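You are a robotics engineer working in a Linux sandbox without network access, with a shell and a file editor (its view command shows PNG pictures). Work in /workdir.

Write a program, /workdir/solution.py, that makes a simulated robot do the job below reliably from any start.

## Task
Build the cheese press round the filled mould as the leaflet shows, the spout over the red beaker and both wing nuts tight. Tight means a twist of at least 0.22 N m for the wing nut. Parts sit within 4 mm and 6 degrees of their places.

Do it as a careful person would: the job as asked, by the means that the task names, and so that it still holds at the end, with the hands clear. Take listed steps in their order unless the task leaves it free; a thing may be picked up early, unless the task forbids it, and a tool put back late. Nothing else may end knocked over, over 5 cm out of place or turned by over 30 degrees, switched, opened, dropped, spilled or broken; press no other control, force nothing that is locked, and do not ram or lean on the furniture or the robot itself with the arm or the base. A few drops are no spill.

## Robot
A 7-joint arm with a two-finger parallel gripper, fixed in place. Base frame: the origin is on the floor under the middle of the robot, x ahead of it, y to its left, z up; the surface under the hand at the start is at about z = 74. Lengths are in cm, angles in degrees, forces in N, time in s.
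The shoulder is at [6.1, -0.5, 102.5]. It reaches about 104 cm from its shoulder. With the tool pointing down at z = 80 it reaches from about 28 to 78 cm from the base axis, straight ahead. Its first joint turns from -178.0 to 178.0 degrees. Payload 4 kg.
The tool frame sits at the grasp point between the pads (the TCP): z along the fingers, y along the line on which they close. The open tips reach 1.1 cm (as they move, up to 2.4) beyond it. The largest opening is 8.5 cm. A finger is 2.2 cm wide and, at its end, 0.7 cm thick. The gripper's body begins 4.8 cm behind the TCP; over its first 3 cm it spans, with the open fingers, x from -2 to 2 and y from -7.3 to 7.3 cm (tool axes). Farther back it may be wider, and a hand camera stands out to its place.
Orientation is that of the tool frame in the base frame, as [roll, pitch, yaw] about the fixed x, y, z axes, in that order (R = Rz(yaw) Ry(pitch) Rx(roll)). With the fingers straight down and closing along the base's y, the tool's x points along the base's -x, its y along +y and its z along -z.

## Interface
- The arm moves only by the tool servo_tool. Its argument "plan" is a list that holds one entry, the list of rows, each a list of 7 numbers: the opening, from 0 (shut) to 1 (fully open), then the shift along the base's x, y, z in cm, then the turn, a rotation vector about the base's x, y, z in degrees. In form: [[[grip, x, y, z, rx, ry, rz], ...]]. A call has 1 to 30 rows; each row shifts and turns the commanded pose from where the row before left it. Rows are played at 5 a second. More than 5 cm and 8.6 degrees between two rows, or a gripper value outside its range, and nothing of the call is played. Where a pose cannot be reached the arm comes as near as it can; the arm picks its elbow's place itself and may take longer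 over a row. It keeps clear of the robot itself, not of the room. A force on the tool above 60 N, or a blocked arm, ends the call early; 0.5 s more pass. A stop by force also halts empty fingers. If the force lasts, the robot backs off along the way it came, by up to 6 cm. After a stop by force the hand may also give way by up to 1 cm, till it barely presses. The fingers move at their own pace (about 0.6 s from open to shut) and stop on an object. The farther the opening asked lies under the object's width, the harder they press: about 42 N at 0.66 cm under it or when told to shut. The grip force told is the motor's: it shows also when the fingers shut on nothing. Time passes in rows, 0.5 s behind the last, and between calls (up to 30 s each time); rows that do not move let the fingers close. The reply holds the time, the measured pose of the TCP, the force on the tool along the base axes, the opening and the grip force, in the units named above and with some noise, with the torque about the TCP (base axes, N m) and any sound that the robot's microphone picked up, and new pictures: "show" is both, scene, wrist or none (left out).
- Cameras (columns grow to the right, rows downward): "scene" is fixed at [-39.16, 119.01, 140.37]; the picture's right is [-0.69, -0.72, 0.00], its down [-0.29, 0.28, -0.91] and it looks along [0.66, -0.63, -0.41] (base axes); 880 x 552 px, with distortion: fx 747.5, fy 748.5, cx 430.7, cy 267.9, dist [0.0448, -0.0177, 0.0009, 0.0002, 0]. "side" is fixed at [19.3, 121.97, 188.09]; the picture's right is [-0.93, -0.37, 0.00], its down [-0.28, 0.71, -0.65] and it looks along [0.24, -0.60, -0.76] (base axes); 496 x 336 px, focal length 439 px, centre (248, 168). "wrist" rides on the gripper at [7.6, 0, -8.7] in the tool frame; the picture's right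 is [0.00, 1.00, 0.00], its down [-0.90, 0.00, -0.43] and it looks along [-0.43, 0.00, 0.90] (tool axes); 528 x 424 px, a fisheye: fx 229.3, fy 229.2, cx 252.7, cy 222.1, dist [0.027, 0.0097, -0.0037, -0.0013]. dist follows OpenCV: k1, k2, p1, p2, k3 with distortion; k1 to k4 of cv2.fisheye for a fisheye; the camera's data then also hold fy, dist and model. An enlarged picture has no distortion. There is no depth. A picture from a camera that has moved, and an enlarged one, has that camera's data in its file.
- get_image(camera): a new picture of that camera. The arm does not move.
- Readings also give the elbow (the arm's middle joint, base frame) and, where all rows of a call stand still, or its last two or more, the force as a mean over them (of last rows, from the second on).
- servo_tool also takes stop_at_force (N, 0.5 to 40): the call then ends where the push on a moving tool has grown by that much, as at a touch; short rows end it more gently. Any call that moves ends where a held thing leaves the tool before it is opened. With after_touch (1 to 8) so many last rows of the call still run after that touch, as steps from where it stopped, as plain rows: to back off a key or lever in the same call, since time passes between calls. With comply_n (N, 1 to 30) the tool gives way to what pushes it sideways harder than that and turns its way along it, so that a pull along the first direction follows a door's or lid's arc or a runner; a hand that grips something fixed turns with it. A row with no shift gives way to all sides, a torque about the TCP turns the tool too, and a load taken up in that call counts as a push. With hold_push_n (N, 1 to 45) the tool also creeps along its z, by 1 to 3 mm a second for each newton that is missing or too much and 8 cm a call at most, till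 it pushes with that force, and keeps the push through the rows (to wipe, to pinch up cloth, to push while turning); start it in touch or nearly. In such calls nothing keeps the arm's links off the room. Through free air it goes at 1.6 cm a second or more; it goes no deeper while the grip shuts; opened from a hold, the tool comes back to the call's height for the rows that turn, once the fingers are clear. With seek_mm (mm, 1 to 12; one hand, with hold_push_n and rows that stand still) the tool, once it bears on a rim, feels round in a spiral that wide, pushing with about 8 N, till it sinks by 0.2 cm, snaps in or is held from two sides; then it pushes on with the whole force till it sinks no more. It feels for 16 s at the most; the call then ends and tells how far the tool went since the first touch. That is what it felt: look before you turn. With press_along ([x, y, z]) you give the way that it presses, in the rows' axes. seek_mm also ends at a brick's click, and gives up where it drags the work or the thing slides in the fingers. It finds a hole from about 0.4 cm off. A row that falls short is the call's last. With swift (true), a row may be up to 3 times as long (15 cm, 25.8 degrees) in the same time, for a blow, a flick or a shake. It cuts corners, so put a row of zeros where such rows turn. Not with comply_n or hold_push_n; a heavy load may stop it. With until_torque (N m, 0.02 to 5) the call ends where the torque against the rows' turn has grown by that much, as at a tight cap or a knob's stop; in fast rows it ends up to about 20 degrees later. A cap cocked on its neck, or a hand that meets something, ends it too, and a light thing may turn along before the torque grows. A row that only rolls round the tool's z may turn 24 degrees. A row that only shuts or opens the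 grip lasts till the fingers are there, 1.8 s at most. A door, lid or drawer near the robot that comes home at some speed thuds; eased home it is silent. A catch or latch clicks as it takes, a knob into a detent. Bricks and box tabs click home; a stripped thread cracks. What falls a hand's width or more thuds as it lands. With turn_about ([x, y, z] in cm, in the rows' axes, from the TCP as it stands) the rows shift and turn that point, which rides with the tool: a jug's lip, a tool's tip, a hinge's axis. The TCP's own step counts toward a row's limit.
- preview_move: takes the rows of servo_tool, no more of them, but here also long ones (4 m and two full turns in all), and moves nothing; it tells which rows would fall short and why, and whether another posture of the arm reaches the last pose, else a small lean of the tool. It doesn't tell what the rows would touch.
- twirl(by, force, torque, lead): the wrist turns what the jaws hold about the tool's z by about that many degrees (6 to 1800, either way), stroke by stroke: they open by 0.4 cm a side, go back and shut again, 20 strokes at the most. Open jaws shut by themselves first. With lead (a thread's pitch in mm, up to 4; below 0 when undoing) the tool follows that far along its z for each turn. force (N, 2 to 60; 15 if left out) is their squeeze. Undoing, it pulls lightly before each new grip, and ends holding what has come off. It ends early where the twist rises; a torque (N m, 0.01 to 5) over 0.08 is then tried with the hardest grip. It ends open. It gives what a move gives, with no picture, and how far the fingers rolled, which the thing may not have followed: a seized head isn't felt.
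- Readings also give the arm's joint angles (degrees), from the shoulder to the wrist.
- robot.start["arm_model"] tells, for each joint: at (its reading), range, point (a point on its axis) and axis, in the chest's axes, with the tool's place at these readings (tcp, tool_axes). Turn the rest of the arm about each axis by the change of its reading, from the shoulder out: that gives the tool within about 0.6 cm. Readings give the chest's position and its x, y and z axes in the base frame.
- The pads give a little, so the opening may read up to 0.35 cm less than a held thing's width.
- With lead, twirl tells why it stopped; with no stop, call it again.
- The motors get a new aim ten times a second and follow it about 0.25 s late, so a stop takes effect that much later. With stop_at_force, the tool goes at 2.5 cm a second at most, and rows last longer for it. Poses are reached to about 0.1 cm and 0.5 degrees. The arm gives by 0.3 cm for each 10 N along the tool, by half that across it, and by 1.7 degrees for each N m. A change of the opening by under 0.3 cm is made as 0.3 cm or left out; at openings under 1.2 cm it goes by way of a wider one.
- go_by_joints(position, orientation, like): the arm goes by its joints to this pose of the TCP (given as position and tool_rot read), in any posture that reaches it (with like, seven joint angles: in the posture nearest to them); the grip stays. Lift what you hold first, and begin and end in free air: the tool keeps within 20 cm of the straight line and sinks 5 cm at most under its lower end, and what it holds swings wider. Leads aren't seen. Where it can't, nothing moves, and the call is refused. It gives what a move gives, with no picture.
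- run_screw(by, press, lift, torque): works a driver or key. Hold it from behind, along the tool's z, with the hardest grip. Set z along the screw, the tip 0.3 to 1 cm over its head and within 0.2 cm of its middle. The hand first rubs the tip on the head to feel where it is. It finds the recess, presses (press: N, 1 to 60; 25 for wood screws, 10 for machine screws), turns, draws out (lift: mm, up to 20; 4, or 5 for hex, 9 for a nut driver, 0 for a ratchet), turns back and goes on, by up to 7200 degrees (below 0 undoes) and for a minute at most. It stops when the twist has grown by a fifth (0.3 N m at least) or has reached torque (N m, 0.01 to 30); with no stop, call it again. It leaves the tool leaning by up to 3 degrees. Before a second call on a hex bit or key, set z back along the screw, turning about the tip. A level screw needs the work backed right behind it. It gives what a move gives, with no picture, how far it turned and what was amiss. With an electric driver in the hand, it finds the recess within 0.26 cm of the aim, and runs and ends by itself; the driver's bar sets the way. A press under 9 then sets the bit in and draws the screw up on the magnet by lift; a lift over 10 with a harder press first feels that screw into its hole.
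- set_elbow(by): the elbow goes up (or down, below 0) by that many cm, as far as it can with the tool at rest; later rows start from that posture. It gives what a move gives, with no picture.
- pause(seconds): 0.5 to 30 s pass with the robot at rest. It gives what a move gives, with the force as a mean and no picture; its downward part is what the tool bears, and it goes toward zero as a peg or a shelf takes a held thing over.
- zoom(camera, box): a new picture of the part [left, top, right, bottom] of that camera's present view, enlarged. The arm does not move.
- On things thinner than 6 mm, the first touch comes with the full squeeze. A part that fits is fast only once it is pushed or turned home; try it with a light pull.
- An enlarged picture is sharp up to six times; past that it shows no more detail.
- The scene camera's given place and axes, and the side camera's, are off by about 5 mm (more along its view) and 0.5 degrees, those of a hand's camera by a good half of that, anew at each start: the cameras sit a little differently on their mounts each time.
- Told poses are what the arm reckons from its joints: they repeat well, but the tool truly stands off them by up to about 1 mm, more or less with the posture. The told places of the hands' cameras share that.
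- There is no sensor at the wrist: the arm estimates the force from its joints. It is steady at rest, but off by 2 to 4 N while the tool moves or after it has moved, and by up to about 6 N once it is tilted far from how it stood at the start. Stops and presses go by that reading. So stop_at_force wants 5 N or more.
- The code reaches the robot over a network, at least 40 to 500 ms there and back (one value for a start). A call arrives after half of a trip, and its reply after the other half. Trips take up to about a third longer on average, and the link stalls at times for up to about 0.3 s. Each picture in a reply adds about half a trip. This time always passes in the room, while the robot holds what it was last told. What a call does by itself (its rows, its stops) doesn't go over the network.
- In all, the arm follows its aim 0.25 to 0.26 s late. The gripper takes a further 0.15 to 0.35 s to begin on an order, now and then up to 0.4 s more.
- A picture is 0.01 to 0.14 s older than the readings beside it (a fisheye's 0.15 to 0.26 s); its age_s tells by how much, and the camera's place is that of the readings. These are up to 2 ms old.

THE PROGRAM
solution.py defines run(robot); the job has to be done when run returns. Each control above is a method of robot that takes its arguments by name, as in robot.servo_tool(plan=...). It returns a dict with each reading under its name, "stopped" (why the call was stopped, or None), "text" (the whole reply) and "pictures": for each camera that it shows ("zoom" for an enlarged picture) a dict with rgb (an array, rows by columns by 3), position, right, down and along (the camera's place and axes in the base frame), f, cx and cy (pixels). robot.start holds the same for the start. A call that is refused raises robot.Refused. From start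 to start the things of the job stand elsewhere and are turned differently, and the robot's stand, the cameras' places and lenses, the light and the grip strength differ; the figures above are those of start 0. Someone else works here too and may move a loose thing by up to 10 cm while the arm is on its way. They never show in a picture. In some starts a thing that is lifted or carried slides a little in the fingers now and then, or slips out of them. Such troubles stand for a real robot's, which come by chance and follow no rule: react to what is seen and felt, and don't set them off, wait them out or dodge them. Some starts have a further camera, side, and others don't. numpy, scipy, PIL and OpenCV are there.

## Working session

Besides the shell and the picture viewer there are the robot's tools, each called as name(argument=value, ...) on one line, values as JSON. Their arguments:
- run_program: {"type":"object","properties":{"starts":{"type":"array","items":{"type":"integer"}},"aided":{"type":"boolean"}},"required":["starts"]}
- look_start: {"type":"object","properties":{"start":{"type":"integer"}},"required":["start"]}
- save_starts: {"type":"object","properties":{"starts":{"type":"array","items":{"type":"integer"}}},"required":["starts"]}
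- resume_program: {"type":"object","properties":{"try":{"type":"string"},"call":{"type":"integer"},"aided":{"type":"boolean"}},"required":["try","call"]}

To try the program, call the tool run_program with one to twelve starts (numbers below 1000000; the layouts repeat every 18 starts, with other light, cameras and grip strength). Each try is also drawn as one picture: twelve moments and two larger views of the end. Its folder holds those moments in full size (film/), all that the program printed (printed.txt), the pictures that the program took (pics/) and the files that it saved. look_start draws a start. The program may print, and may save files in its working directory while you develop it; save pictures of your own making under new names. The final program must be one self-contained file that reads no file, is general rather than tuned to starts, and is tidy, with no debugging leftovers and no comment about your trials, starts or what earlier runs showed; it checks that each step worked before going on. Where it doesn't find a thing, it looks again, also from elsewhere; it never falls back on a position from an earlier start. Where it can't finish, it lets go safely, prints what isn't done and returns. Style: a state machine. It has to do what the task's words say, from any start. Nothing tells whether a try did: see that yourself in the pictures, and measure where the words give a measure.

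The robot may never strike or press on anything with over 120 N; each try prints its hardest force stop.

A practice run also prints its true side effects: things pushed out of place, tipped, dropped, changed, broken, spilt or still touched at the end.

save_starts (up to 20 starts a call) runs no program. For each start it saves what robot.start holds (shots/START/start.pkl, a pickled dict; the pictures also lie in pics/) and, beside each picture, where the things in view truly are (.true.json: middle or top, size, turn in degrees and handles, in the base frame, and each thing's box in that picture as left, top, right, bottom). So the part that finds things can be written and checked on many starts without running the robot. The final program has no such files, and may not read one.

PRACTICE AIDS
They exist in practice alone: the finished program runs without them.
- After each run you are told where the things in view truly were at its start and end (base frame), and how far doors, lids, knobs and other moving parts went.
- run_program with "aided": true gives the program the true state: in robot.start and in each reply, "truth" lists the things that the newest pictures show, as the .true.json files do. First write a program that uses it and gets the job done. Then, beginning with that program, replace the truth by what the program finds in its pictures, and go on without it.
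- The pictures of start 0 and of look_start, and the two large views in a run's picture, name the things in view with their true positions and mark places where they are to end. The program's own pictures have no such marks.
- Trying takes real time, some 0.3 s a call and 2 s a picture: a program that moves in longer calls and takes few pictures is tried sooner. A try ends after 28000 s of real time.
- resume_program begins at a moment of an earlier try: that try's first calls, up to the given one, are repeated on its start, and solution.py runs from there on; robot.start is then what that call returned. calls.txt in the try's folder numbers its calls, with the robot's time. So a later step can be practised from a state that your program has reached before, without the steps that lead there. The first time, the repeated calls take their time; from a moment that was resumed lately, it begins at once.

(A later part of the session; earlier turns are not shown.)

```bash
cd /workdir; cat src/c_hand.py src/d_arm.py
```

```text
# ---------------------------------------------------------------- the hand

FULL_OPENING = 8.54
PAD_HALF_WIDTH = 1.1


def tip_reach(opening):
    """How far the finger tips stand beyond the TCP at this opening."""
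    return np.sqrt(5.75 ** 2 - (opening / 2 - 0.57) ** 2) - 3.3


def hand_axes(azimuth, tilt=0.0):
    """Fingers down with the camera toward the azimuth; a tilt points the fingers that way too."""
    return turn(0, 0, azimuth) @ turn(0, -tilt, 0) @ np.diag([1.0, -1.0, -1.0])


def hand_azimuth(R):
    return heading(R[:, 1]) + 90


def pad_edges():
    """The edges of the fully open pads that the hand's camera sees."""
    parts = []
    for side in (-1, 1):
        face, rubber, back = side * (FULL_OPENING / 2 + vec(0, 0.155, 0.662))
        parts += [segment((1.1, rubber, -2.4), (1.1, rubber, 0.6), 20),
                  segment((1.1, back, -2.4), (1.1, back, -0.3), 14),
                  segment((1.1, rubber, -2.657), (1.1, back, -2.657), 10),
                  segment((-1.1, face, -2.0), (-1.1, face, 0.6), 20),
                  segment((-0.6, face, 1.1), (0.6, face, 1.1), 14),
                  segment((1.0, rubber, 0.879), (1.0, back, 0.879), 10)]
    return np.vstack(parts)


@lru_cache(maxsize=None)
def hand_shape(opening):
    """The hand in the tool frame, as far as it stands in its camera's way."""
    tip, half = tip_reach(opening), opening / 2
    solids = [box(-4, 2.15, -4.2, 4.2, -14, -4.65)]
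    for side in (-1, 1):
        for x, inner, outer, rear, front in ((1.21, half - 0.1, half + 0.79, tip - 3.9, tip + 0.1),
                                             (0.89, half, half + 1.49, tip - 3.9, tip - 0.36),
                                             (2.15, half - 0.14, half + 4.0, -9.0, tip - 3.45),
                                             (2.15, half / 2, half + 0.1, -9.0, tip - 5.0)):
            solids.append(box(-x, x, *sorted((side * inner, side * outer)), rear, front))
    return Shape(solids)


@lru_cache(maxsize=None)
def hand_spheres(opening):
    """The hand and wrist as rows [centre, radius] in the tool frame; all but the pads have some margin."""
    tip, half = tip_reach(opening), opening / 2
    swing = tip - 1.1
    rows = [(0, 0, -z, 3.9) for z in (11, 14, 17)] + [(0, 0, -z, 4.8) for z in (21, 26, 31)]
    rows += [(0, y, z, 2.1) for y in (-1.7, 0, 1.7) for z in (-6.8, -8.5)]
    rows += [(-4.6, y, z, 1.4) for y in (-0.9, 0.9) for z in (-8.5, -9.7, -10.9)]
    rows += [(8.1, 0, -9.6, 2.9), (5.4, 0, -11.2, 1.2)] + [(6.2, y, -14.6, 2.0) for y in (-2.8, 0, 2.8)]
    pads = []
    for side in (-1, 1):
        pads += [(x, side * (half + 0.35), tip - z, 0.35) for x in (-0.75, 0, 0.75) for z in (0.35, 1.1, 2, 3.2)]
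        pads += [(0, side * (half + 0.65), tip - z, 0.75) for z in (1.3, 2.3, 3.3)]
        for x in (-0.9, 0.9):
            rows += [(x * 1.3, side * (half + 0.8), tip - 4.4, 0.9), (x, side * (half + 2.4), tip - 5.0, 0.85),
                     (x, side * (half / 2 + 4.3), 1.4 * swing - 6.9, 0.85), (x, side * 6.1, 2 * swing - 8.7, 0.85)]
    return np.vstack([pads, np.add(rows, (0, 0, 0, 0.3))])


# ---------------------------------------------------------------- the arm

TOLD_MOUNT = Pose((7.635, 0, -8.67), turn(0, -25.5, 0) @ turn(0, 0, 90))


class Setback(Exception):
    """A step did not go as it should; the state machine decides what follows."""


class Arm:
    """Moves, grips and takes pictures, and knows which poses it can reach."""

    def __init__(self, robot):
        self.robot = robot
        start = robot.start
        points = np.array(start["arm_model"]["point"])
        self.shoulder = vec(*start["chest position"]) + vec(*points[0, :2], points[1, 2])
        self.upper, self.fore = norm(points[3] - points[1]), norm(points[5] - points[3])
        self.hand = norm(start["arm_model"]["tcp"] - points[5])
        self.lens = start["pictures"]["wrist"]
        self.opening, self.mount = FULL_OPENING, TOLD_MOUNT
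        self.offset, self.bias = Pose((0, 0, 0)), np.zeros(3)
        self.read(start)
        self.aim = self.tool

    def read(self, reply):
        self.reply = reply
        told = Pose(reply["position"], Rotation.from_euler("xyz", reply["tool_rot"], degrees=True).as_matrix())
        self.tool = told.moved(self.bias) @ self.offset
        self.width, self.joints = reply["width"], vec(*reply["joint angles"])
        self.force, self.torque = vec(*reply["contact_force"]), vec(*reply["torque"])
        return reply

    # reach

    def bearing(self, point):
        return heading(point - self.shoulder)

    def posture(self, points, axes, bend=1):
        """Wrist, elbow and joint angles for arrays of tool poses, with the elbow on top.

        The wrist can be bent either way for the same pose: bend is the sign of the sixth joint."""
        wrist = points - self.hand * axes[:, :, 2]
        span = np.linalg.norm(wrist - self.shoulder, axis=1)
        line = unit(wrist - self.shoulder)
        left = unit(np.cross(UP, line))
        cosine = np.clip((self.upper ** 2 + span ** 2 - self.fore ** 2) / (2 * self.upper * span), -1, 1)[:, None]
        upper = cosine * line + np.sqrt(1 - cosine ** 2) * np.cross(line, left)
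        elbow = self.shoulder + self.upper * upper
        fore = unit(wrist - elbow)
        hinge = bend * unit(np.cross(fore, axes[:, :, 2]) + 1e-6 * left)

        def angle(a, b, axis):
            return np.degrees(np.arctan2((np.cross(a, b) * axis).sum(-1), (a * b).sum(-1)))

        joints = np.c_[np.degrees(np.arctan2(line[:, 1], line[:, 0])), angle(UP, upper, left), 0 * span,
                       angle(upper, fore, left), -angle(left, hinge, fore), angle(fore, axes[:, :, 2], hinge),
                       -angle(hinge, -axes[:, :, 1], axes[:, :, 2])]
        return wrist, elbow, joints

    def joints_at(self, pose, bend):
        return self.posture(pose.p[None], pose.R[None], bend)[2][0]

    def bend(self):
        """The way in which the wrist is bent now."""
        return min((1, -1), key=lambda bend: norm((self.joints - self.joints_at(self.tool, bend))[4:]))

    def slack(self, points, axes, bend=None):
        """How far each tool pose is inside the arm's limits, in about cm; below 0 it is out of reach.

        With no bend given, the wrist may be bent either way."""
        if not bend:
            return np.maximum(self.slack(points, axes, 1), self.slack(points, axes, -1))
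        wrist, _, joints = self.posture(points, axes, bend)
        span = np.linalg.norm(wrist - self.shoulder, axis=1)
        return np.min([self.upper + self.fore - 0.7 - span, span - 26.5,
                       ([140, 113, 155] - abs(joints[:, 4:])).min(1) / 4], axis=0)

    def slack_at(self, pose, bend=None):
        return float(self.slack(pose.p[None], pose.R[None], bend)[0])

    def is_wound(self):
        """Whether a wrist joint is near its end or the shoulder has twisted far from the usual posture."""
        return max(abs(self.joints[[4, 6]])) > 168 or abs(self.joints[0] - self.joints_at(self.tool, 1)[0]) > 75

    def headroom(self, pose, most):
        """How far, up to the most, the tool can rise from this pose."""
        return next((rise for rise in np.arange(most, 2, -0.5) if self.slack_at(pose.moved(rise * UP)) > -0.2), 2)

    def roll(self):
        """About how far the last joint has turned the hand from the arm's bearing, where it tells."""
        return self.joints[6] if abs(self.joints[4]) < 90 else None

    def between(self, a, b, step, degrees, roll=None):
        """Poses from a to b, as arrays. Long ways arch round the shoulder, and the hand turns the
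        way round that the last joint allows; roll is that joint's angle at a, if known."""
        start, end = self.bearing(a.p), self.bearing(b.p)
        first, last = start + wrap(hand_azimuth(a.R) - start), end + wrap(hand_azimuth(b.R) - end)
        if roll is not None:
            first += 360 * round((start + roll - first) / 360)
        level = turn(0, 0, -first) @ a.R
        lean = rotvec_of(turn(0, 0, -last) @ b.R @ level.T)
        radii = [norm((pose.p - self.shoulder)[:2]) for pose in (a, b)]
        arches = norm((b.p - a.p)[:2]) > 12
        length = norm(b.p - a.p)
        if arches:
            length = norm(vec(np.radians(end - start) * max(radii), radii[1] - radii[0], b.p[2] - a.p[2]))
        count = int(max(1, np.ceil(length / step), np.ceil(np.hypot(last - first, norm(lean)) / degrees)))
        t = np.linspace(0, 1, count + 1)[:, None]
        axes = (Rotation.from_rotvec((first + t * (last - first)) * UP, degrees=True)
                * Rotation.from_rotvec(t * lean, degrees=True)).as_matrix() @ level
        points = a.p + t * (b.p - a.p)
        if arches:
            angle = np.radians(start + t * (end - start))
            points[:, :2] = self.shoulder[:2] + (radii[0] + t * np.diff(radii)) * np.c_[np.cos(angle), np.sin(angle)]
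        return points, axes

    # motion

    def play(self, points, axes, rest=0, **options):
        """Leads the tool through the poses. Gives whether a stop ended it early."""
        grip = self.opening / FULL_OPENING
        turns = Rotation.from_matrix(axes[1:] @ axes[:-1].transpose(0, 2, 1)).as_rotvec(degrees=True)
        shifts = np.diff(points + axes @ self.offset.inv().p, axis=0)
        rows = np.c_[np.full(len(turns), grip), shifts, turns].tolist() + [[grip] + [0.0] * 6] * rest
        for first in range(0, len(rows), 30):
            reply = self.read(self.robot.servo_tool(plan=[rows[first:first + 30]], **options))
            if reply["stopped"] or "out of reach" in reply["text"]:
                self.aim = self.tool
                if "row's line" in (reply["stopped"] or ""):
                    line = unit(points[-1] - points[0])
                    self.aim = Pose(points[0] + line * (line @ (self.tool.p - points[0])), axes[-1])
                return True
        self.aim = Pose(points[-1], axes[-1])
        return False

    def move(self, *goals, step=3.5, degrees=8.2, **options):
        """Moves from goal to goal, halting briefly at each. Gives whether a stop ended it early."""
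        legs = [self.between(a, b, step, degrees, None if index else self.roll())
                for index, (a, b) in enumerate(zip((self.aim,) + goals, goals))]
        return self.play(np.vstack([leg[0] for leg in legs]), np.vstack([leg[1] for leg in legs]), **options)

    def go(self, *goals, **options):
        """Moves through free air, where the arm's reading tells how well it follows its aim."""
        if self.move(*goals, rest=2, **options):
            raise Setback("the arm was stopped on its way: " + (self.reply["stopped"] or "out of reach"))
        twist = rotvec_of(self.tool.R @ self.aim.R.T)
        self.aim = Pose((self.aim.p + 2 * self.tool.p) / 3, turn(*(twist / 2)) @ self.aim.R)

    def settle(self, goal):
        """Goes to a near goal and corrects till the tool reads as being there."""
        for _ in range(3):
            self.go(goal, step=1.2)
            if norm(self.tool.p - goal.p) < 0.025:
                break

    def feel(self, goal, force, step, enough=0.0):
        """Moves toward the goal till something holds the tool up. Gives how far short it stays."""
        short = np.inf
        while self.move(goal, step=step, stop_at_force=force):
            before, short = short, norm(self.aim.p - goal.p)
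            if short < enough or short > before - 0.12:
                return short
        return 0.0

    def screw(self, centre, degrees, pace=8.3, **options):
        """Leads the tool clockwise down an upright thread through the centre.

        Gives how far it has turned, and whether a stop ended it early."""
        before = hand_azimuth(self.tool.R)
        angles = np.linspace(0, degrees, 2 + int(degrees / pace))[:, None] * UP
        turns = Rotation.from_rotvec(-angles, degrees=True).as_matrix()
        stopped = self.play(centre + turns @ (self.aim.p - centre) - angles * PITCH / 360, turns @ self.aim.R, **options)
        return degrees - wrap(hand_azimuth(self.tool.R) - before + degrees), stopped

    def raise_elbow(self):
        top = self.posture(self.tool.p[None], self.tool.R[None])[1][0]
        if norm(self.reply["elbow"] - top) > 14:
            self.read(self.robot.set_elbow(by=30))
            self.aim = self.tool

    def unwind(self, goal):
        """Goes by the joints to a pose high over the table and the usual posture, if there is a way."""
        told = goal @ self.offset.inv()
        orientation = Rotation.from_matrix(told.R).as_euler("xyz", degrees=True)
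        with suppress(self.robot.Refused):
            self.read(self.robot.go_by_joints(position=told.p.tolist(), orientation=orientation.tolist(),
                                              like=self.joints_at(goal, 1).tolist()))
            self.aim = self.tool

    def pause(self, seconds):
        self.read(self.robot.pause(seconds=seconds))

    def grip(self, opening):
        self.opening = float(np.clip(opening, 0, FULL_OPENING))
        self.read(self.robot.servo_tool(plan=[[[self.opening / FULL_OPENING] + [0.0] * 6]]))

    def unload(self, opening, centre):
        """Opens the fingers. Gives the clockwise twist about the centre that they bore till then."""
        force, torque = self.force, self.torque
        self.grip(opening)
        return float((torque - self.torque + np.cross(self.tool.p - centre, force - self.force) / 100)[2])

    # pictures

    def zoom(self, box):
        height, width = self.lens["rgb"].shape[:2]
        box = np.clip(np.round(box), 0, [width, height, width, height]).astype(int).tolist()
        picture = self.robot.zoom(camera="wrist", box=box)["pictures"]["zoom"]
        told = camera_of(picture) @ TOLD_MOUNT.inv()
        drift = told.p - self.reply["position"] - self.bias
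        self.bias, self.aim, self.tool = self.bias + drift, self.aim.moved(drift), told @ self.offset
        camera, hand = self.sight(self.tool)
        return View(picture, camera, [hand])

    def look_at(self, points, margin):
        """An enlarged picture that holds these points, as far as it can, with a margin in cm."""
        local = (self.tool @ self.mount).inv() @ np.atleast_2d(points)
        ahead = unit(local)[:, 2] > 0.55
        local = local[ahead] if ahead.any() else vec(0, 0, 3 * margin + 1)[None]
        ring = margin * np.array([toward(a) for a in range(0, 360, 45)])
        local = (local[:, None] + ring).reshape(-1, 3)
        lens = self.lens
        matrix = np.array([[lens["f"], 0, lens["cx"]], [0, lens["fy"], lens["cy"]], [0, 0, 1]])
        pixels = cv2.fisheye.distortPoints((local[:, :2] / local[:, 2:])[None], matrix, vec(*lens["dist"]))[0]
        low, high = pixels.min(0), pixels.max(0)
        half = np.clip((high - low) / 2, 30, 190)
        return self.zoom([*((low + high) / 2 - half), *((low + high) / 2 + half)])

    def sight(self, tool):
        """Where the camera is with the tool at this pose, and the hand that stands in its way."""
        return tool @ self.mount, Thing(hand_shape(round(self.width, 1)), tool)

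    def sees(self, points, tool, obstacles=()):
        """Which of the points the camera would see with the tool at this pose."""
        camera, hand = self.sight(tool)
        seen = unit(camera.inv() @ points)[:, 2] > 0.62
        for thing in [hand, *obstacles]:
            seen[seen] = ~thing.hides(camera.p, points[seen])
        return seen

    def calibrate_camera(self):
        """Finds where the hand's camera truly sits from the edges of the open pads."""
        edges = pad_edges()
        pads = Shape([], [edges])
        views = [self.look_at(self.tool @ edges[edges[:, 1] * side > 0, :3], 1.1) for side in (-1, 1)]
        for view in views:
            view.camera, view.hand = self.mount, []
        shifts = (lattice(0.8, 0.8, 1.0, step=0.06) * [1, 1, 2]) @ self.mount.R.T
        pose = best_shift(views, pads, Pose((0, 0, 0)), shifts, 0.05)
        pose, support = fit_pose(views, pads, pose, vec(1, 1, 1, 0.4, 0.4, 0.4), reaches=(0.13, 0.08, 0.05, 0.035))
        if support > 0.75:
            self.mount = pose.inv() @ self.mount
        return support > 0.75

    def calibrate_tool(self, views, shape, pose):
        """Finds how the hand stands off its told pose, from views of an upright shape. Gives the shape's pose."""
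        def stood(x):
            return pose @ upright(x[6:9], x[9])

        def posed(x, view):
            tool = view.hand[0].pose
            return tool @ nudge(x).inv() @ tool.inv() @ stood(x)

        spread = vec(0.1, 0.1, 0.15, 0.2, 0.2, 0.2, 0.3, 0.3, 0.2, 1)
        best, support = adjust(views, shape, posed, np.zeros(10), spread, (), (0.5, 0.3, 0.15, 0.08, 0.06))
        if support < 0.6:
            raise Setback("the pictures of the base do not agree")
        self.offset, self.aim, self.tool = (frame @ nudge(best) for frame in (self.offset, self.aim, self.tool))
        return stood(best)


def camera_of(picture):
    u, _, v = np.linalg.svd(np.transpose([picture["right"], picture["down"], picture["along"]]))
    return Pose(picture["position"], u @ v)
```

```bash
cd /workdir; cat src/e_parts.py src/f_sight.py src/g_plan.py
```

```text
# ---------------------------------------------------------------- the parts

ROD_X, ROD_RADIUS, ROD_TOP = 10.0, 0.39, 23.0
BOARD_TOP = 4.72
NUT_SPAN, PITCH = 4.5, 0.125
STROKE_MARGIN = 12
GRAZING = -0.04
STANDING = Pose((0, 0, 0))


class Kind(Shape):
    """A part's shape, standing on z = 0, with its colour and the period of its turns about z.

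    Its key, if it has one, is the small piece that shows how it is turned."""

    def __init__(self, name, colour, period, solids, marks=(), faint=()):
        super().__init__(solids, marks, faint)
        self.name, self.colour, self.period = name, colour, period
        self.radius, self.height = np.hypot(*self.points[:, :2].T).max(), self.points[:, 2].max()
        self.holds, self.rolls, self.key = [], (0,), None
        self.lying, self.lying_holds, self.doubt = None, [], 0.0

    @cached_property
    def spheres(self):
        """Rows [centre, radius] that roughly fill the part."""
        step = 1.5 if self.radius > 3 else 0.8
        low, high = self.bounds
        points = lattice(*(high - low + step) / 2, step=step) + (low + high) / 2
        radii = np.minimum(step / 2, 0.35 - self.distance(points))
        edge = self.points[::1 + len(self.points) // 80]
        return np.vstack([np.c_[points, radii][radii > -0.2], np.c_[edge, np.zeros(len(edge))]])

    def can_lie(self, radius, contact, width, top, slope=0, doubt=0.0):
        """Tells that the part may lie on its side, and is then gripped at this place along its axis.

        The doubt counts against a sighting of it lying."""
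        self.lying, self.doubt = Pose((0, self.height / 2, radius), turn(90 - slope, 0, 0)), doubt
        self.lying_holds = holds((0, self.height / 2 - contact), [-90, 90], GRAZING, top, width, 1.8, 15)
        for hold in self.lying_holds:
            hold.tool = self.lying.inv() @ hold.tool

    def footprint(self, rest):
        return cv2.contourArea(cv2.convexHull((rest @ self.points)[:, :2].astype(np.float32)))

    def twins(self, pose):
        """The poses in which the part looks just as in this one."""
        return [pose @ upright((0, 0, 0), yaw) for yaw in range(0, 360, self.period or 15)]


class Hold:
    """Where the tool stands in a part's frame to grip it, and how much that way is disliked."""

    def __init__(self, tool, width, gap, cost):
        self.tool, self.width, self.opening, self.cost = tool, width, width + gap, cost


def hold_at(spot, azimuth, tilt, low, high, width, gap, cost=0.0):
    """A hold on an upright face at the spot, with the pads between the heights low and high."""
    axes = hand_axes(azimuth, tilt)
    points = (lattice(PAD_HALF_WIDTH + 0.01, 0, 1.21, step=0.1) + (tip_reach(width) - 1.2) * UP) @ axes.T
    height = low - points[:, 2].min()
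    middle = points[points[:, 2] + height < high].mean(0)
    return Hold(Pose((spot[0] - middle[0], spot[1] - middle[1], height), axes), width, gap, cost)


def holds(spot, azimuths, low, high, width, gap, best_tilt, cost=0.0):
    return [hold_at(spot, azimuth, tilt, low, high, width, gap, cost + ((tilt - best_tilt) / 22) ** 2)
            for azimuth in azimuths for tilt in (-30, -22, -14, -6, 2, 10, 18, 26, 34, 42, 50, 56, 60, 64, 68)]


class Stroke:
    """How the hand turns a wing nut: from the azimuth first, clockwise through the span, at this tilt.

    Half turns are all made by the wing tips; quarter turns by the tips and by one wing's faces in turn."""

    def __init__(self, first, span, tilt):
        self.first, self.span = first, span
        self.tips = tips_hold(tilt)
        axes = hand_axes(0, tilt)
        self.faces = Hold(Pose(vec(-0.9, 0, 1.4) - axes @ vec(0.45, 0, tip_reach(0.4) + 0.2), axes), 0.4, 6.3, 0)

    def next(self, nut):
        """The hold on the nut for the next stroke, and how far that stroke can turn it."""
        behind = (self.first + STROKE_MARGIN - nut.yaw - 90) % self.span
        azimuth = self.first + STROKE_MARGIN - behind
        hold = self.tips if abs(wrap(azimuth - nut.yaw, 180)) > 45 else self.faces
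        tool = upright(nut.p, azimuth - hand_azimuth(hold.tool.R)) @ hold.tool
        return Hold(nut.inv() @ tool, hold.width, hold.opening - hold.width, 0), self.span + STROKE_MARGIN - behind


def tips_hold(tilt, side=0, slope=0):
    """A hold on a nut's wing tips, from one side or the other, with the line of the grip sloping by so many degrees."""
    hold = hold_at((0, 0), 90 + side, tilt, 0.5, NUT.height, NUT_SPAN, 2.2, abs(tilt) / 20 + abs(slope) / 5)
    hold.tool = Pose(1.5 * UP, turn(0, slope, 0)) @ hold.tool.moved(-1.5 * UP)
    return hold


class Nut(Thing):
    """A wing nut on its rod, with the stroke that turns it and the twist that it has last withstood."""

    def __init__(self, pose, stroke):
        super().__init__(NUT, pose)
        self.stroke, self.twist, self.stalls = stroke, 0.0, 0
        self.seated = self.tight = False

    def advance(self, degrees):
        self.pose = upright(self.pose.p - PITCH * degrees / 360 * UP, self.pose.yaw - degrees)


def at(x, y):
    return Pose((x, y, 0))


def bar(name, colour, half_width, thickness, hole):
    return Kind(name, colour, 180, [box(-12.47, 12.47, -half_width, half_width, 0, thickness)],
                [circle(hole, thickness, (x, 0)) for x in (-ROD_X, 0, ROD_X)])


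def wing(yaw):
    corners = [(0.8, 0.2), (2.1, 0.78), (2.25, 2.0), (2.17, 2.23), (1.95, 2.35), (1.42, 2.35), (0.8, 1.34)]
    return Prism(corners, -0.2, 0.2, Pose((0, 0, 0), turn(0, 0, yaw) @ turn(90, 0, 0)))


BASE = Kind("base", "light wood", 360,
            [box(-13.5, 13.5, -8.5, 8.5, 0, BOARD_TOP), box(-4.2, 4.2, -16, -8.3, 0, 1.3)]
            + [Tube(ROD_RADIUS, 4, ROD_TOP, frame=at(x, 0)) for x in (-ROD_X, ROD_X)],
            [circle(7.36, BOARD_TOP), circle(2.96, 1.3, (0, -12.1))]
            + [circle(0.31, ROD_TOP + 0.1, (x, 0)) for x in (-ROD_X, ROD_X)])
BEAKER = Kind("beaker", "red", 0, [Tube(2.8, 0, 3.52, 2.49), Tube(2.6, 0, 0.36)], [circle(2.47, 0.37)])
PAN = Kind("pan", "pale", 360, [Tube(7.16, 0, 2.22, 6.93), Tube(7.0, 0, 0.31),
                                Tube(0.37, 7.0, 10.55, frame=Pose((0, 0, 1.26), turn(90, 0, 0)))])
PLATE = Kind("draining plate", "blue", 180,
             [Tube(6.72, 0, 0.78), Tube(5.29, 0.6, 1.1, 5.1),
              box(5.84, 6.33, -1.18, 1.18, 0.6, 4.15), box(-6.33, -5.84, -1.18, 1.18, 0.6, 4.15)])
MOULD = Kind("mould", "pale", 0, [Tube(5.0, 0, 6.52, 4.68), Tube(4.8, 0.1, 4.2)])
FOLLOWER = Kind("follower", "pale", 0, [Tube(4.6, 0, 1.16)], faint=[Tube(1.1, 1.0, 3.6)])
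PUSHER = Kind("pusher", "light wood", 0, [Tube(2.2, 0, 3.27)])
PRESSURE_BAR = bar("pressure bar", "light wood", 1.99, 1.7, 0.47)
TOP_BAR = bar("top bar", "dark wood", 1.96, 1.56, 0.52)
CUP = Kind("spring cup", "black", 0, [Tube(1.495, 0, 1.14, 1.27), Tube(1.35, 0, 0.2, 0.45)])
SPRING = Kind("spring", "pale", 0, [Tube(1.06, 0.1, 3.48, 0.83)])
WASHER = Kind("washer", "brass", 0, [Tube(1.19, 0, 0.68, 0.45)])
NUT = Kind("wing nut", "pale", 180, [Tube(0.86, 0, 1.4, 0.41), wing(0), wing(180)])
GAUGE = Kind("gauge rod", "any", 0, [Tube(0.79, 8.3, 9.75), Tube(0.37, 0, 8.4)])
HOLDER = Kind("gauge holder", "dark wood", 90, [box(-2.48, 2.48, -2.48, 2.48, 0, 3.45)])

BEAKER.holds = holds((0, 0), [0], 1.1, 3.6, 5.6, 2.2, 20) + holds((-0.3, 0), [0], 1.7, 3.6, 5.6, 1.6, 20, cost=1)
PAN.holds = [hold for angle in range(-60, 241, 15)
             for hold in holds(7.05 * toward(angle), [angle - 90, angle + 90], 0.7, 2.2, 0.3, 2.1, 5)]
PLATE.holds = (holds((6.1, 0), [-90, 90], 1.7, 4.2, 0.5, 1.9, 10)
               + holds((6.1, 0), [0, 180], 1.6, 4.2, 2.4, 2.0, 10, cost=0.5))
MOULD.holds = holds((4.85, 0), [-90, 90], 4.55, 6.6, 0.3, 2.1, 5)
FOLLOWER.holds = holds((0, 0), [0], 1.5, 3.6, 2.2, 2.0, 20)
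PUSHER.holds = holds((0, 0), [0], 0.9, 3.4, 4.4, 2.0, 20)
for _bar in (PRESSURE_BAR, TOP_BAR):
    _bar.holds = [hold for x in (-6, -4, -2, 0, 2, 4, 6) for low, gap, cost in ((0.25, 1.8, 0), (0.7, 1.1, 1))
                  for hold in holds((x, 0), [0], low, _bar.height, 4.0, gap, 15, cost + (x / 3) ** 2)]
CUP.holds = holds((0, 0), [0], 0.18, 1.2, 3.0, 1.8, 34)
SPRING.holds = holds((0, 0), [0], 1.3, 3.5, 2.2, 1.8, 34)
WASHER.holds = holds((0, 0), [0], GRAZING, 0.8, 2.4, 1.8, 30)
NUT.holds = holds((0, 0), [90], 0.5, NUT.height, NUT_SPAN, 1.8, 10)
GAUGE.holds = holds((0, 0), [0], 8.0, 9.8, 1.6, 1.8, 18)
SPRING.can_lie(1.1, 2.6, 2.2, 2.2, doubt=0.17)
GAUGE.can_lie(0.37, 9.0, 1.6, 1.6, slope=2.9)
NUT.can_lie(0.88, 1.85, NUT_SPAN, 1.4)
NUT.rolls = (0, -14, 14)
PAN.key, PLATE.key = Shape(PAN.solids[2:]), Shape(PLATE.solids[2:])


class Step:
    """A part of the leaflet: its place on the base, the height of the mouth that takes it, and how far
    that mouth may be from its own place."""

    def __init__(self, kind, x, y, z, mouth=ROD_TOP + 0.1, play=0.07):
        self.kind, self.place, self.depth, self.play = kind, vec(x, y, z), mouth - z, play


def pair(kind, z):
    return [Step(kind, x, 0, z) for x in (-ROD_X, ROD_X)]


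STEPS = [Step(BEAKER, 0, -12.1, 0.9, 1.3), Step(PAN, 0, 0, 4.3, BOARD_TOP), Step(PLATE, 0, 0, 4.7, 6.55, 0.2),
         Step(MOULD, 0, 0, 5.4, 5.9, 0.25), Step(FOLLOWER, 0, 0, 9.6, 12.05, 0.3), Step(PUSHER, 0, 0, 10.8, 13.2, 0.3),
         Step(PRESSURE_BAR, 0, 0, 14.2), *pair(CUP, 16.0), *pair(SPRING, 16.25), Step(TOP_BAR, 0, 0, 19.85),
         *pair(WASHER, 21.45), *pair(NUT, 22.9), Step(GAUGE, 0, 0, 14.2, 21.41, 0.1)]


# ---------------------------------------------------------------- finding things

ON_TABLE = vec(0.5, 0.5, 0.01, 0.01, 0.01, 4)


def match_outline(view, field, kind, rest, pixel, level):
    """The score and pose with which the silhouette of the kind on this rest fits the field best near the pixel.

    The field is 1 on the kind's colour, -1 on bare table and 0 elsewhere."""
    points, middle = rest @ kind.points, view.on_level(pixel, level)
    radius, height = np.hypot(*points[:, :2].T).max(), points[:, 2].max()
    cell = float(np.clip(radius / 16, 0.12, 0.6))
    slant = norm((middle - view.camera.p)[:2]) / (view.camera.p[2] - level)
    half = int((radius + min(height, 9) * min(slant, 1.5) / 2) / cell) + 5
    slide = int(max(1.5, 0.6 * radius) / cell)
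    side = np.arange(-half - slide, half + slide + 1) * cell
    ground = middle + np.dstack([*np.meshgrid(side, side), np.zeros((len(side),) * 2)])
    found = cv2.remap(field, view.project(ground).astype(np.float32), None, cv2.INTER_LINEAR)
    window = ground[slide:-slide, slide:-slide]
    spot = view.on_level(pixel, level + min(height, 5) / 2) * [1, 1, 0] + level * UP
    best = (-1.0, None)
    for yaw in np.arange(0, (kind.period or 1) if rest is STANDING else 360, 5 if radius > 4.5 else 10):
        pose = upright(spot, yaw) @ rest
        into = pose.inv()
        inside = kind.hides(into @ view.camera.p, into @ window.reshape(-1, 3)).reshape(window.shape[:2])
        around = (cv2.dilate(inside.astype(np.uint8), np.ones((7, 7))) > 0) & ~inside
        if inside.any() and around.any():
            template = (inside / inside.sum() - around / around.sum()).astype(np.float32) / 2
            _, score, _, (column, row) = cv2.minMaxLoc(cv2.matchTemplate(found, template, cv2.TM_CCORR))
            if score > best[0]:
                best = (score, pose.moved(vec(column - slide, row - slide, 0) * cell))
    return best


def sightings(view, colours, level, known):
    """Things that rest on the level and are not among the known ones. colours tells for each kind sought its colour.

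    Gives (merit, thing) for each, the best first; silhouette and edges count 1 each at the most."""
    free = ~view.covered(view.hand + list(known))
    table = view.colours["table"] & free
    found = []
    for colour in sorted(set(colours.values())):
        mask = view.colours[colour] & free
        field = mask.astype(np.float32) - (table & ~mask)
        closed = cv2.morphologyEx(mask.astype(np.uint8), cv2.MORPH_CLOSE, np.ones((5, 5)))
        _, labels, stats, pixels = cv2.connectedComponentsWithStats(closed)
        for label in np.flatnonzero(stats[1:, 4] > 25) + 1:
            if view.rays(pixels[label])[2] > -0.35:
                continue
            area = stats[label, 4] / view.pixels_per_cm(view.on_level(pixels[label], level + 1)) ** 2
            rivals = [(kind, rest) for kind in colours if colours[kind] == colour
                      for rest in (STANDING, kind.lying) if rest and 0.3 < area / kind.footprint(rest) < 4.5]
            border = cv2.dilate((labels == label).astype(np.uint8), np.ones((9, 9))) > (labels == label)
            for kind, rest in rivals if table[border].mean() > 0.2 else ():
                score, pose = match_outline(view, field, kind, rest, pixels[label], level)
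                if score > 0.48:
                    pose, support = fit_pose([view], kind, pose, ON_TABLE, known, reaches=(0.5, 0.25, 0.12, 0.07))
                    found.append((score + support - kind.doubt * (rest is kind.lying), Thing(kind, pose)))
    return sorted(found, key=lambda sighting: -sighting[0])


# ---------------------------------------------------------------- planning

LIFT = 4.0
REGRASP_COST = 8.0


class Transfer:
    """One carry: the hold, the part's poses at both ends, and how far the hand rises over each."""

    def __init__(self, hold, start, finish):
        self.hold, self.cost, self.final = hold, hold.cost + start[0] + finish[0], True
        (self.source, self.lift), (self.target, self.entry) = start[1:], finish[1:]

    def turn_back(self):
        self.target, self.entry, self.final = self.source, self.lift, False


def cheapest(transfers):
    return min(filter(None, transfers), key=lambda transfer: transfer.cost, default=None)


class Planner:
    """Finds holds and routes that the arm can reach and that touch none of the obstacles."""

    def __init__(self, arm, level, obstacles):
        self.arm, self.level, self.obstacles = arm, level, obstacles

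    def gaps(self, centres, radii):
        """How far each sphere is from the table and the obstacles; exact up to 4 cm."""
        radii = np.broadcast_to(radii, centres.shape[:-1])
        gaps = centres[..., 2] - self.level - radii
        low, high = (centres - radii[..., None]).min((0, 1)) - 4, (centres + radii[..., None]).max((0, 1)) + 4
        for thing in self.obstacles:
            first, last = thing.kind.bounds
            middle, half = thing.pose @ ((first + last) / 2), abs(thing.pose.R) @ (last - first) / 2
            if np.all(middle + half > low) and np.all(middle - half < high):
                near = (abs(centres - middle) - half).max(-1) < radii + 4
                gaps[near] = np.minimum(gaps[near], thing.distance(centres[near]) - radii[near])
        return gaps

    def clearance(self, points, axes, spheres):
        """For each tool pose, the least gap of the forearm and of the spheres that ride with the tool."""
        wrist, elbow, _ = self.arm.posture(points, axes)
        forearm = wrist[:, None] + vec(0.25, 0.5, 0.75)[:, None] * (elbow - wrist)[:, None]
        centres = np.hstack([points[:, None] + spheres[:, :3] @ axes.transpose(0, 2, 1), forearm])
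        return self.gaps(centres, np.r_[spheres[:, 3], 6.5, 7.5, 8.5]).min(1)

    def is_free(self, pose, spheres, margin):
        return self.arm.slack_at(pose) > 0 and self.clearance(pose.p[None], pose.R[None], spheres)[0] > margin

    # holds

    def rate(self, poses, hold, rise):
        """The cost of each of the part's poses for this hold, with the hand coming from rise above it."""
        tools = [pose @ hold.tool for pose in poses]
        points, axes = np.array([tool.p for tool in tools]), np.array([tool.R for tool in tools])
        usual, reverse = (np.minimum(self.arm.slack(points, axes, bend), self.arm.slack(points + rise * UP, axes, bend))
                          for bend in (1, -1))
        slack = np.where(usual > 0, usual, reverse)
        costs = np.full(len(poses), np.inf)
        rows = np.flatnonzero((slack > 0) & (axes[:, 2, 2] < -0.3))
        if len(rows):
            heights = np.r_[0, np.linspace(1, rise, 2 + int(rise / 2))]
            column = (points[rows, None] + heights[:, None] * UP).reshape(-1, 3)
            gaps = self.clearance(column, np.repeat(axes[rows], len(heights), 0), hand_spheres(hold.opening))
            gaps = gaps.reshape(len(rows), -1)
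            _, _, _, _, twist, bend, roll = self.arm.posture(points[rows], axes[rows])[2].T
            cost = (5 * np.maximum(0, 1.1 - gaps[:, 1:].min(1)) + 0.4 * np.maximum(0, 3 - slack[rows])
                    + (roll / 130) ** 2 + (twist / 130) ** 2 + 0.08 * np.maximum(0, 30 - bend) + 4 * (usual[rows] <= 0))
            costs[rows] = np.where(gaps.min(1) > 0.05, cost, np.inf)
        return costs

    @staticmethod
    def rise(kind, pose, hold, least):
        """How far the hand has to rise from the hold till the fingers are over the part."""
        tips = (pose @ hold.tool @ hand_spheres(hold.opening)[:, :3])[:, 2].min()
        return max(least, (pose @ kind.points)[:, 2].max() - tips + 1.6)

    def ends(self, kind, poses, holds, least):
        """For each hold that works on the part at one of the poses: its cost, the best pose and the hand's rise."""
        found = {}
        for hold in holds if poses else ():
            highest = max(poses, key=lambda pose: -(pose.R @ hold.tool.R)[2, 2])
            rise = self.rise(kind, highest, hold, least)
            costs = self.rate(poses, hold, rise)
            if np.isfinite(costs.min()):
                found[hold] = (costs.min(), poses[costs.argmin()], rise)
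        return found

    @staticmethod
    def join(starts, finishes):
        return cheapest(Transfer(hold, start, finishes[hold]) for hold, start in starts.items() if hold in finishes)

    def transfer(self, part, holds, finishes, spots):
        """The best way to take the part toward one of the finishes: at once, or to one of the spots for a new hold."""
        kind = part.kind
        starts = self.ends(kind, kind.twins(part.pose), dict.fromkeys([*holds, *finishes]), LIFT)
        best = self.join(starts, finishes)
        for spot in spots if finishes else ():
            if best and best.cost < min(hold.cost for hold in finishes) + REGRASP_COST + 2:
                break
            first = self.join(starts, self.ends(kind, kind.twins(spot), starts, LIFT))
            second = first and self.join(self.ends(kind, kind.twins(spot), finishes, LIFT), finishes)
            if second:
                first.cost, first.final = first.cost + second.cost + REGRASP_COST, False
                best = cheapest([best, first])
        return best

    def stroke(self, place):
        """The best way to turn a nut that stands at this place, from there to well down the rod."""
        options = []
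        for span in (180, 90):
            for tilt in (0, 8, 16, 22, 28, 34, 42):
                for middle in (0, -15, 15, -30, 30, -45, 45):
                    stroke = Stroke(self.arm.bearing(place) + middle + (span - STROKE_MARGIN) / 2, span, tilt)
                    poses = [upright(place - depth * UP, yaw) for depth in (0, 1)
                             for yaw in np.linspace(-span, STROKE_MARGIN, 9) + stroke.first - 90]
                    cost = self.rate(poses, stroke.tips, 2).max() + tilt / 20 + (span < 180) * 3
                    options.append((cost, stroke))
        cost, stroke = min(options, key=lambda option: option[0])
        return stroke if np.isfinite(cost) else None

    def tightening(self, nut):
        """The best hold for a few short strokes on a nut at this pose."""
        poses = [upright(nut.p, nut.yaw - angle) for angle in (0, 15, 30)]
        holds = [tips_hold(tilt, side, slope) for tilt in (-22, -16, -8, 0, 8, 16, 22, 28, 34)
                 for side in (0, 180) for slope in (-24, -16, -8, 0, 8, 16, 24)]
        costs = [self.rate(poses, hold, LIFT).max() + hold.cost for hold in holds]
        return holds[np.argmin(costs)] if np.isfinite(min(costs)) else None

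    # routes

    def route(self, start, goal, spheres, bend):
        """Poses by way of which the tool gets to the goal, the goal included.

        If a bend is given, the wrist keeps it all the way."""
        arm, nodes = self.arm, [start, goal]
        if arm.slack_at(goal, bend) < min(-0.5, arm.slack_at(start, bend)):
            return None
        for end in (start, goal):
            out, left = toward(arm.bearing(end.p)), toward(arm.bearing(end.p) + 90)
            nodes += [end.moved(a * out + b * left + c * UP) for c in (0, 5, 11, 19)
                      for a, b in ((0, 0), (-8, 0), (-17, 0), (8, 0), (-4, 11), (-4, -11)) if a or b or c]
        for bearing in np.linspace(arm.bearing(start.p), arm.bearing(goal.p), 3):
            for axes in arm.between(start, goal, 1e3, 70)[1]:
                nodes += [Pose(arm.shoulder * [1, 1, 0] + radius * toward(bearing) + (self.level + height) * UP, axes)
                          for radius, height in ((38, 22), (50, 22), (40, 33), (55, 33))]
        points, axes = np.array([node.p for node in nodes]), np.array([node.R for node in nodes])
        room, slack = self.clearance(points, axes, spheres), arm.slack(points, axes, bend)
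        for wanted in (3.0, 1.0):
            keep = np.r_[0, 1, 2 + np.flatnonzero((room[2:] > min(wanted, max(room[:2].min(), 1.0))) & (slack[2:] > 0.5))]
            turns = np.einsum("aij,bij->ab", axes[keep], axes[keep])
            lengths = 6 + np.hypot(np.linalg.norm(points[keep, None] - points[keep], axis=2),
                                   np.degrees(np.arccos(np.clip((turns - 1) / 2, -1, 1))) / 2.5)
            checked = set()
            for _ in range(250):
                total, before = dijkstra(lengths, indices=0, return_predecessors=True)
                if not np.isfinite(total[1]):
                    break
                way = [1]
                while way[0]:
                    way.insert(0, before[way[0]])
                for a, b in zip(way, way[1:]):
                    if (a, b) not in checked:
                        leg = arm.between(nodes[keep[a]], nodes[keep[b]], 1.5, 6, None if a else arm.roll())
                        away = np.linalg.norm(leg[0][:, None] - points[:2], axis=2)
                        allowed = np.minimum(room[:2] - 0.15, 0.7 * room[:2]) + 0.15 * wanted * np.maximum(0, away - 6)
                        needed = np.minimum(wanted, allowed.min(1))
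                        twists = np.diff(arm.posture(*leg, bend)[2][:, 4]) if bend else 0
                        if (np.any(arm.slack(*leg, bend) < min(0, *slack[:2]) - 0.01) or np.any(abs(twists) > 25)
                                or np.any(self.clearance(*leg, spheres) < needed)):
                            lengths[a, b] = 0
                            break
                        checked.add((a, b))
                else:
                    return [nodes[keep[index]] for index in way[1:]]
        return None
```

```bash
cd /workdir; cat src/h_bench.py
```

```text
# ---------------------------------------------------------------- the bench

TABLE_LEVEL = 74.0
SEATED = vec(0.3, 0.3, 0.1, 0.5, 0.5, 3)
LOOSE_KINDS = [BEAKER, PAN, PLATE, MOULD, FOLLOWER, PUSHER, PRESSURE_BAR, TOP_BAR, HOLDER] + 2 * [CUP, SPRING, WASHER, NUT]
CELLS = np.dstack(np.meshgrid(np.arange(10.0, 135), np.arange(-75.0, 115)))


class Bench:
    """What stands where on the table, as far as the hand's camera has shown it."""

    def __init__(self, arm):
        self.arm, self.level = arm, TABLE_LEVEL
        self.press, self.loose, self.nuts, self.leaflet = None, [], [], []
        self.missing = [BASE] + LOOSE_KINDS
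        self.bare, self.seen = (np.zeros(CELLS.shape[:2], bool) for _ in range(2))

    def things(self, *without):
        return [thing for thing in [self.press] + self.loose + self.nuts if thing and thing not in without]

    def planner(self, *without):
        return Planner(self.arm, self.level, self.things(*without) + self.leaflet)

    def attach(self, thing):
        """Makes a loose thing a part of the press; a nut stays a thing of its own."""
        self.loose.remove(thing)
        if thing.kind is NUT:
            self.nuts.append(thing)
        else:
            self.press.kind = Shape(self.press.kind.solids + [Thing(thing.kind, self.press.pose.inv() @ thing.pose)])

    def mouth(self, step, eye):
        """The edges that the eye sees round the opening which takes the step's part."""
        edges = self.press.edges(eye)
        offsets = edges[:, :3] - self.press.pose @ (step.place + step.depth * UP)
        return edges[(offsets[:, 2] > -1.3) & (offsets[:, 2] < 0.3)
                     & (np.hypot(*offsets[:, :2].T) < max(5.3, step.kind.radius + 0.8))]

    def spots(self, part, rest):
        """Poses on the open table, within easy reach, where the part could be set down on this rest."""
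        kind, planner = part.kind, self.planner(part)
        inside = cv2.distanceTransform(self.top, cv2.DIST_L2, 3)
        points = np.dstack([CELLS, np.full(inside.shape, self.level)])[::2, ::2][inside[::2, ::2] > min(kind.radius, 5) + 3]
        room = np.min([thing.distance(points + 0.5 * UP) for thing in planner.obstacles], axis=0)
        merits = (np.minimum(room, kind.radius + 9) - 0.02 * np.linalg.norm(points - part.pose.p, axis=1)
                  - 0.3 * np.maximum(0, abs(np.linalg.norm((points - self.arm.shoulder)[:, :2], axis=1) - 52) - 8)
                  - 10 * np.maximum(0, min(kind.radius, 7) + 1.5 - room))
        for _ in range(5):
            point = points[merits.argmax()]
            merits[np.linalg.norm(points - point, axis=1) < 10] = -np.inf
            for yaw in range(0, (kind.period or 1) if rest is STANDING else 360, 30):
                pose = upright(point, yaw) @ rest
                outline = pose @ kind.points
                columns, rows = np.clip(np.round(outline[:, :2] - CELLS[0, 0]).astype(int), 0, np.flip(inside.shape) - 1).T
                if inside[rows, columns].min() > 1 and min(thing.distance(outline).min() for thing in planner.obstacles) > 1.0:
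                    yield pose

    def transfer(self, part, step):
        """The next carry for the part: toward its seat if it stands, and else toward standing on the table."""
        kind, planner = part.kind, self.planner(part)
        seat = self.press.pose @ Pose(step.place)
        holds, goals = kind.holds, kind.twins(seat)
        if kind is NUT:
            stroke = self.stroke(seat.p)
            holds, goals = [stroke.tips], [upright(seat.p, stroke.first - 90)]
        lies = part.pose.lean > 45
        if kind is GAUGE and lies:
            holds = kind.lying_holds
        finishes = planner.ends(kind, goals, holds, step.depth + 1.2)
        if kind is GAUGE:
            return planner.transfer(part, holds, finishes, self.spots(part, kind.lying) if lies else ())
        if not lies:
            return planner.transfer(part, kind.holds, finishes, self.spots(part, STANDING))
        spots = [kind.twins(spot) for spot in self.spots(part, STANDING)]
        handy = [twins for twins in spots if planner.ends(kind, twins, finishes, LIFT)]
        options = (planner.transfer(part, kind.lying_holds, planner.ends(kind, sum(some, []), kind.lying_holds, LIFT),
                                    self.spots(part, kind.lying)) for some in (handy, spots))
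        transfer = next(filter(None, options), None)
        if transfer:
            transfer.cost, transfer.final = transfer.cost + 4 * REGRASP_COST, False
        return transfer

    def stroke(self, place, *without):
        stroke = self.planner(*without).stroke(place)
        if not stroke:
            raise Setback("the hand cannot turn a nut on this rod")
        return stroke

    def close_up(self, points):
        """A picture of these points, wide enough to show what is round them."""
        return self.arm.look_at(points, max(1.5, 6 - np.ptp(points, axis=0).max() / 2))

    # the survey

    def station(self, bearing, radius):
        """A pose high over the table from which the camera looks straight down."""
        return Pose(self.arm.shoulder * [1, 1, 0] + radius * toward(bearing) + (self.level + 35) * UP,
                    hand_axes(bearing, 25))

    def overlook(self, point):
        """The station from which the camera looks down on the point, a little from the side."""
        return self.station(self.arm.bearing(point), np.clip(norm((point - self.arm.shoulder)[:2]) - 12, 30, 56))

    def forget(self):
        """Takes all loose things as missing, so that they are sought anew."""
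        self.missing = [kind for kind in self.missing + [thing.kind for thing in self.loose] if kind is not GAUGE]
        self.loose = []

    def scan(self, any_colour):
        """Looks over the table under the camera, tile by tile, for the things still missing."""
        camera = (self.arm.tool @ self.arm.mount).p
        ground = upright((*camera[:2], self.level), self.arm.bearing(camera))
        for x, y in ((-7, -16), (-7, 16), (28, -18), (28, 18)):
            view = self.arm.look_at(ground @ (vec(x, y, 0) + lattice(21, 21, 0, step=21)), 0)
            self.map_table(view)
            self.collect(view, any_colour)

    def map_table(self, view):
        points = np.dstack([CELLS, np.full(self.bare.shape, self.level)])
        shown = view.shows(points.reshape(-1, 3)).reshape(self.bare.shape)
        self.seen |= shown
        self.bare |= shown & (sample(view.colours["table"].astype(np.float32), view.project(points)) > 0.9)

    def sightings(self, view, any_colour):
        colours = {kind: "any" if any_colour else kind.colour for kind in self.missing}
        return sightings(view, colours, self.level, self.things())

    def collect(self, view, any_colour):
        """Takes a closer look at whatever in the view might be one of the missing things."""
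        tried = []
        for merit, guess in self.sightings(view, any_colour):
            middle = guess.points.mean(0)
            if (merit < 0.95 or not self.missing or any(norm(middle - other) < 2 for other in tried)
                    or any(thing.distance(middle) < 0.3 for thing in self.things())):
                continue
            tried.append(middle)
            points = guess.points[guess.points[:, 2] < self.level + 8]
            close = self.close_up(np.vstack([points, 2 * guess.pose.p - points]) if guess.kind is PAN else points)
            for merit, thing in self.sightings(close, any_colour):
                if merit > 1.25 and norm(thing.points.mean(0) - middle) < 1.5 + 0.4 * guess.kind.radius:
                    self.add(thing, close, any_colour)
                    break

    def add(self, thing, view, lenient):
        if thing.kind.key:
            pose, clear = key_turn(view, thing.kind, thing.pose, self.things())
            if not clear and not lenient:
                return
            thing.pose = fit_pose([view], thing.kind, pose, ON_TABLE, self.things())[0]
        self.missing.remove(thing.kind)
        if thing.kind is BASE:
            pose = fit_pose([view], BASE, thing.pose, vec(0.5, 0.5, 0.5, 0.01, 0.01, 1), reaches=(0.5, 0.3, 0.2, 0.1))[0]
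            self.press, self.level = Thing(Shape([Thing(BASE, STANDING)]), pose), pose.p[2]
        else:
            self.loose.append(thing)
        if thing.kind is HOLDER:
            gauge = Thing(GAUGE, thing.pose.moved(0.5 * UP))
            if self.measure(gauge, self.close_up(gauge.points), within=0.5)[1] > 0.4:
                self.loose.append(gauge)
            else:
                self.missing.append(GAUGE)

    def outline_table(self):
        """Finds the table's outline and, as an obstacle, the large thing on it that is no part."""
        _, labels, stats, _ = cv2.connectedComponentsWithStats(cv2.erode(self.bare.astype(np.uint8), np.ones((2, 2))))
        hull = cv2.convexHull(np.argwhere(labels == 1 + stats[1:, 4].argmax())[:, ::-1])
        self.top = cv2.fillConvexPoly(np.zeros(self.bare.shape, np.uint8), hull, 1)
        points = np.dstack([CELLS, np.full(self.bare.shape, self.level + 0.5)])
        unknown = (self.top > 0) & self.seen & ~self.bare
        for thing in self.things():
            unknown &= thing.distance(points) > 3
        count, labels, stats, _ = cv2.connectedComponentsWithStats(
            cv2.morphologyEx(unknown.astype(np.uint8), cv2.MORPH_OPEN, np.ones((5, 5))))
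        self.leaflet = []
        for label in range(1, count):
            if stats[label, 4] > 150:
                hull = cv2.convexHull((CELLS[labels == label][:, None] + lattice(1, 1, step=1)).reshape(-1, 2).astype(np.float32))
                corners = cv2.approxPolyDP(hull, 0.7, True)[:, 0]
                self.leaflet.append(Thing(Shape([Prism(corners, 0, 30)]), Pose(self.level * UP)))

    # measuring

    def measure(self, thing, view, spread=None, within=1.2):
        """Fits the thing to the view, up to so many cm from where it was. Gives the pose and support.

        A large thing's size in the view also tells its height."""
        others, fits = self.things(thing), []
        if spread is None:
            spread = ON_TABLE + vec(0, 0, 0.1 * (thing.kind.radius > 2.5), 0, 0, 0)
        for roll in thing.kind.rolls:
            rolled = upright((0, 0, 0), roll)
            pose = best_shift([view], thing.kind, thing.pose @ rolled, lattice(within, within, 0, step=0.1), 0.07, others)
            pose, support = fit_pose([view], thing.kind, pose, spread, others)
            fits.append((pose if pose.lean < 45 else pose @ rolled.inv(), support))
        return max(fits, key=lambda fit: fit[1])

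    def examine(self, part, least, within):
        """Looks for a part on the press, with at least this support and within so many cm of its place.

        Gives its pose, turned as it truly is, or None, and whether the view tells that turn clearly."""
        view = self.close_up(part.points)
        pose, support = self.measure(part, view, SEATED, 0.6)
        if support < least or norm(pose.p - part.pose.p) > within:
            return None, False
        if not part.kind.key:
            return part.pose, True
        return key_turn(view, part.kind, upright(pose.p, part.pose.yaw), self.things(part))

    def measure_nut(self, nut, anew=False):
        """Updates how far a nut on its rod is turned and, if anew, where it stands. Gives how far it lagged."""
        others = self.things(nut)
        for turns in (range(-16, 61, 4), range(-88, 91, 3)):
            view = self.close_up(nut.points)
            pose = best_turn(view, NUT, nut.pose, turns, others)
            pose = best_shift([view], NUT, pose, lattice(0.3, 0.3, 0, step=0.04), 0.05, others)
            pose, support = fit_pose([view], NUT, pose, vec(0.1, 0.1, 0.01, 1.5, 1.5, 8), others,
                                     expected=upright(pose.p, pose.yaw))
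            if support > 0.52:
                break
        if support < 0.42:
            raise Setback("the wing nut does not sit on its rod as it should")
        lag = wrap(pose.yaw - nut.pose.yaw, 180)
        nut.advance(-lag)
        if anew:
            nut.pose = nut.pose.moved((pose.p - nut.pose.p) * [1, 1, 0])
        return lag

    def around_base(self, pose):
        """All that may hide the base's edges if it stands at this pose."""
        return self.things(self.press) + [Thing(part.kind, pose @ part.pose) for part in self.press.kind.solids[1:]]

    def fit_base(self, view, start, within, step):
        pose = best_shift([view], BASE, start, lattice(within, within, 0, step=step), 0.7 * step, self.around_base(start))
        return fit_pose([view], BASE, pose, vec(0.3, 0.3, 0.02, 0.01, 0.01, 10 * step), self.around_base(pose),
                        expected=upright((*pose.p[:2], self.level), pose.yaw), reaches=(2.5 * step, *FINE[1:]))

    def measure_base(self):
        """Updates where the press stands from the edges of its base. Gives how far it has moved."""
        press, before = self.press, self.press.pose
        points = before @ BASE.points
        seen = self.arm.sees(points, self.arm.tool, self.around_base(before))
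        pose, support = self.fit_base(self.close_up(points[seen]), before, 0.8, 0.1)
        if support < 0.6:
            view = self.arm.look_at(points, 11)
            pose, support = max([(pose, support)] + [self.fit_base(view, before @ upright((0, 0, 0), yaw), 12, 0.3)
                                                     for yaw in range(-32, 33, 4)], key=lambda fit: fit[1])
        if support < 0.45:
            raise Setback("the press is not where it was")
        for thing in [press] + self.nuts:
            thing.pose = pose @ before.inv() @ thing.pose
        return norm(pose.p - before.p)

    def measure_mouth(self, step):
        """How far the opening that takes the step's part stands off its place on the base."""
        arm, others = self.arm, self.things(self.press)
        edges = self.mouth(step, (arm.tool @ arm.mount).p)
        edges = edges[arm.sees(edges[:, :3], arm.tool, others)]
        if len(edges) < 15:
            return np.zeros(3)
        view, mouth = arm.look_at(edges[:, :3], 1.5), Shape([], [edges])
        pose = best_shift([view], mouth, STANDING, lattice(step.play, step.play, 0, step=0.02), 0.03, others)
        pose, support = fit_pose([view], mouth, pose, vec(step.play, step.play, 0.01, 1e-4, 1e-4, 1e-4), others,
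                                 expected=STANDING, reaches=(0.08, 0.06))
        return pose.p if support > 0.4 else np.zeros(3)
```

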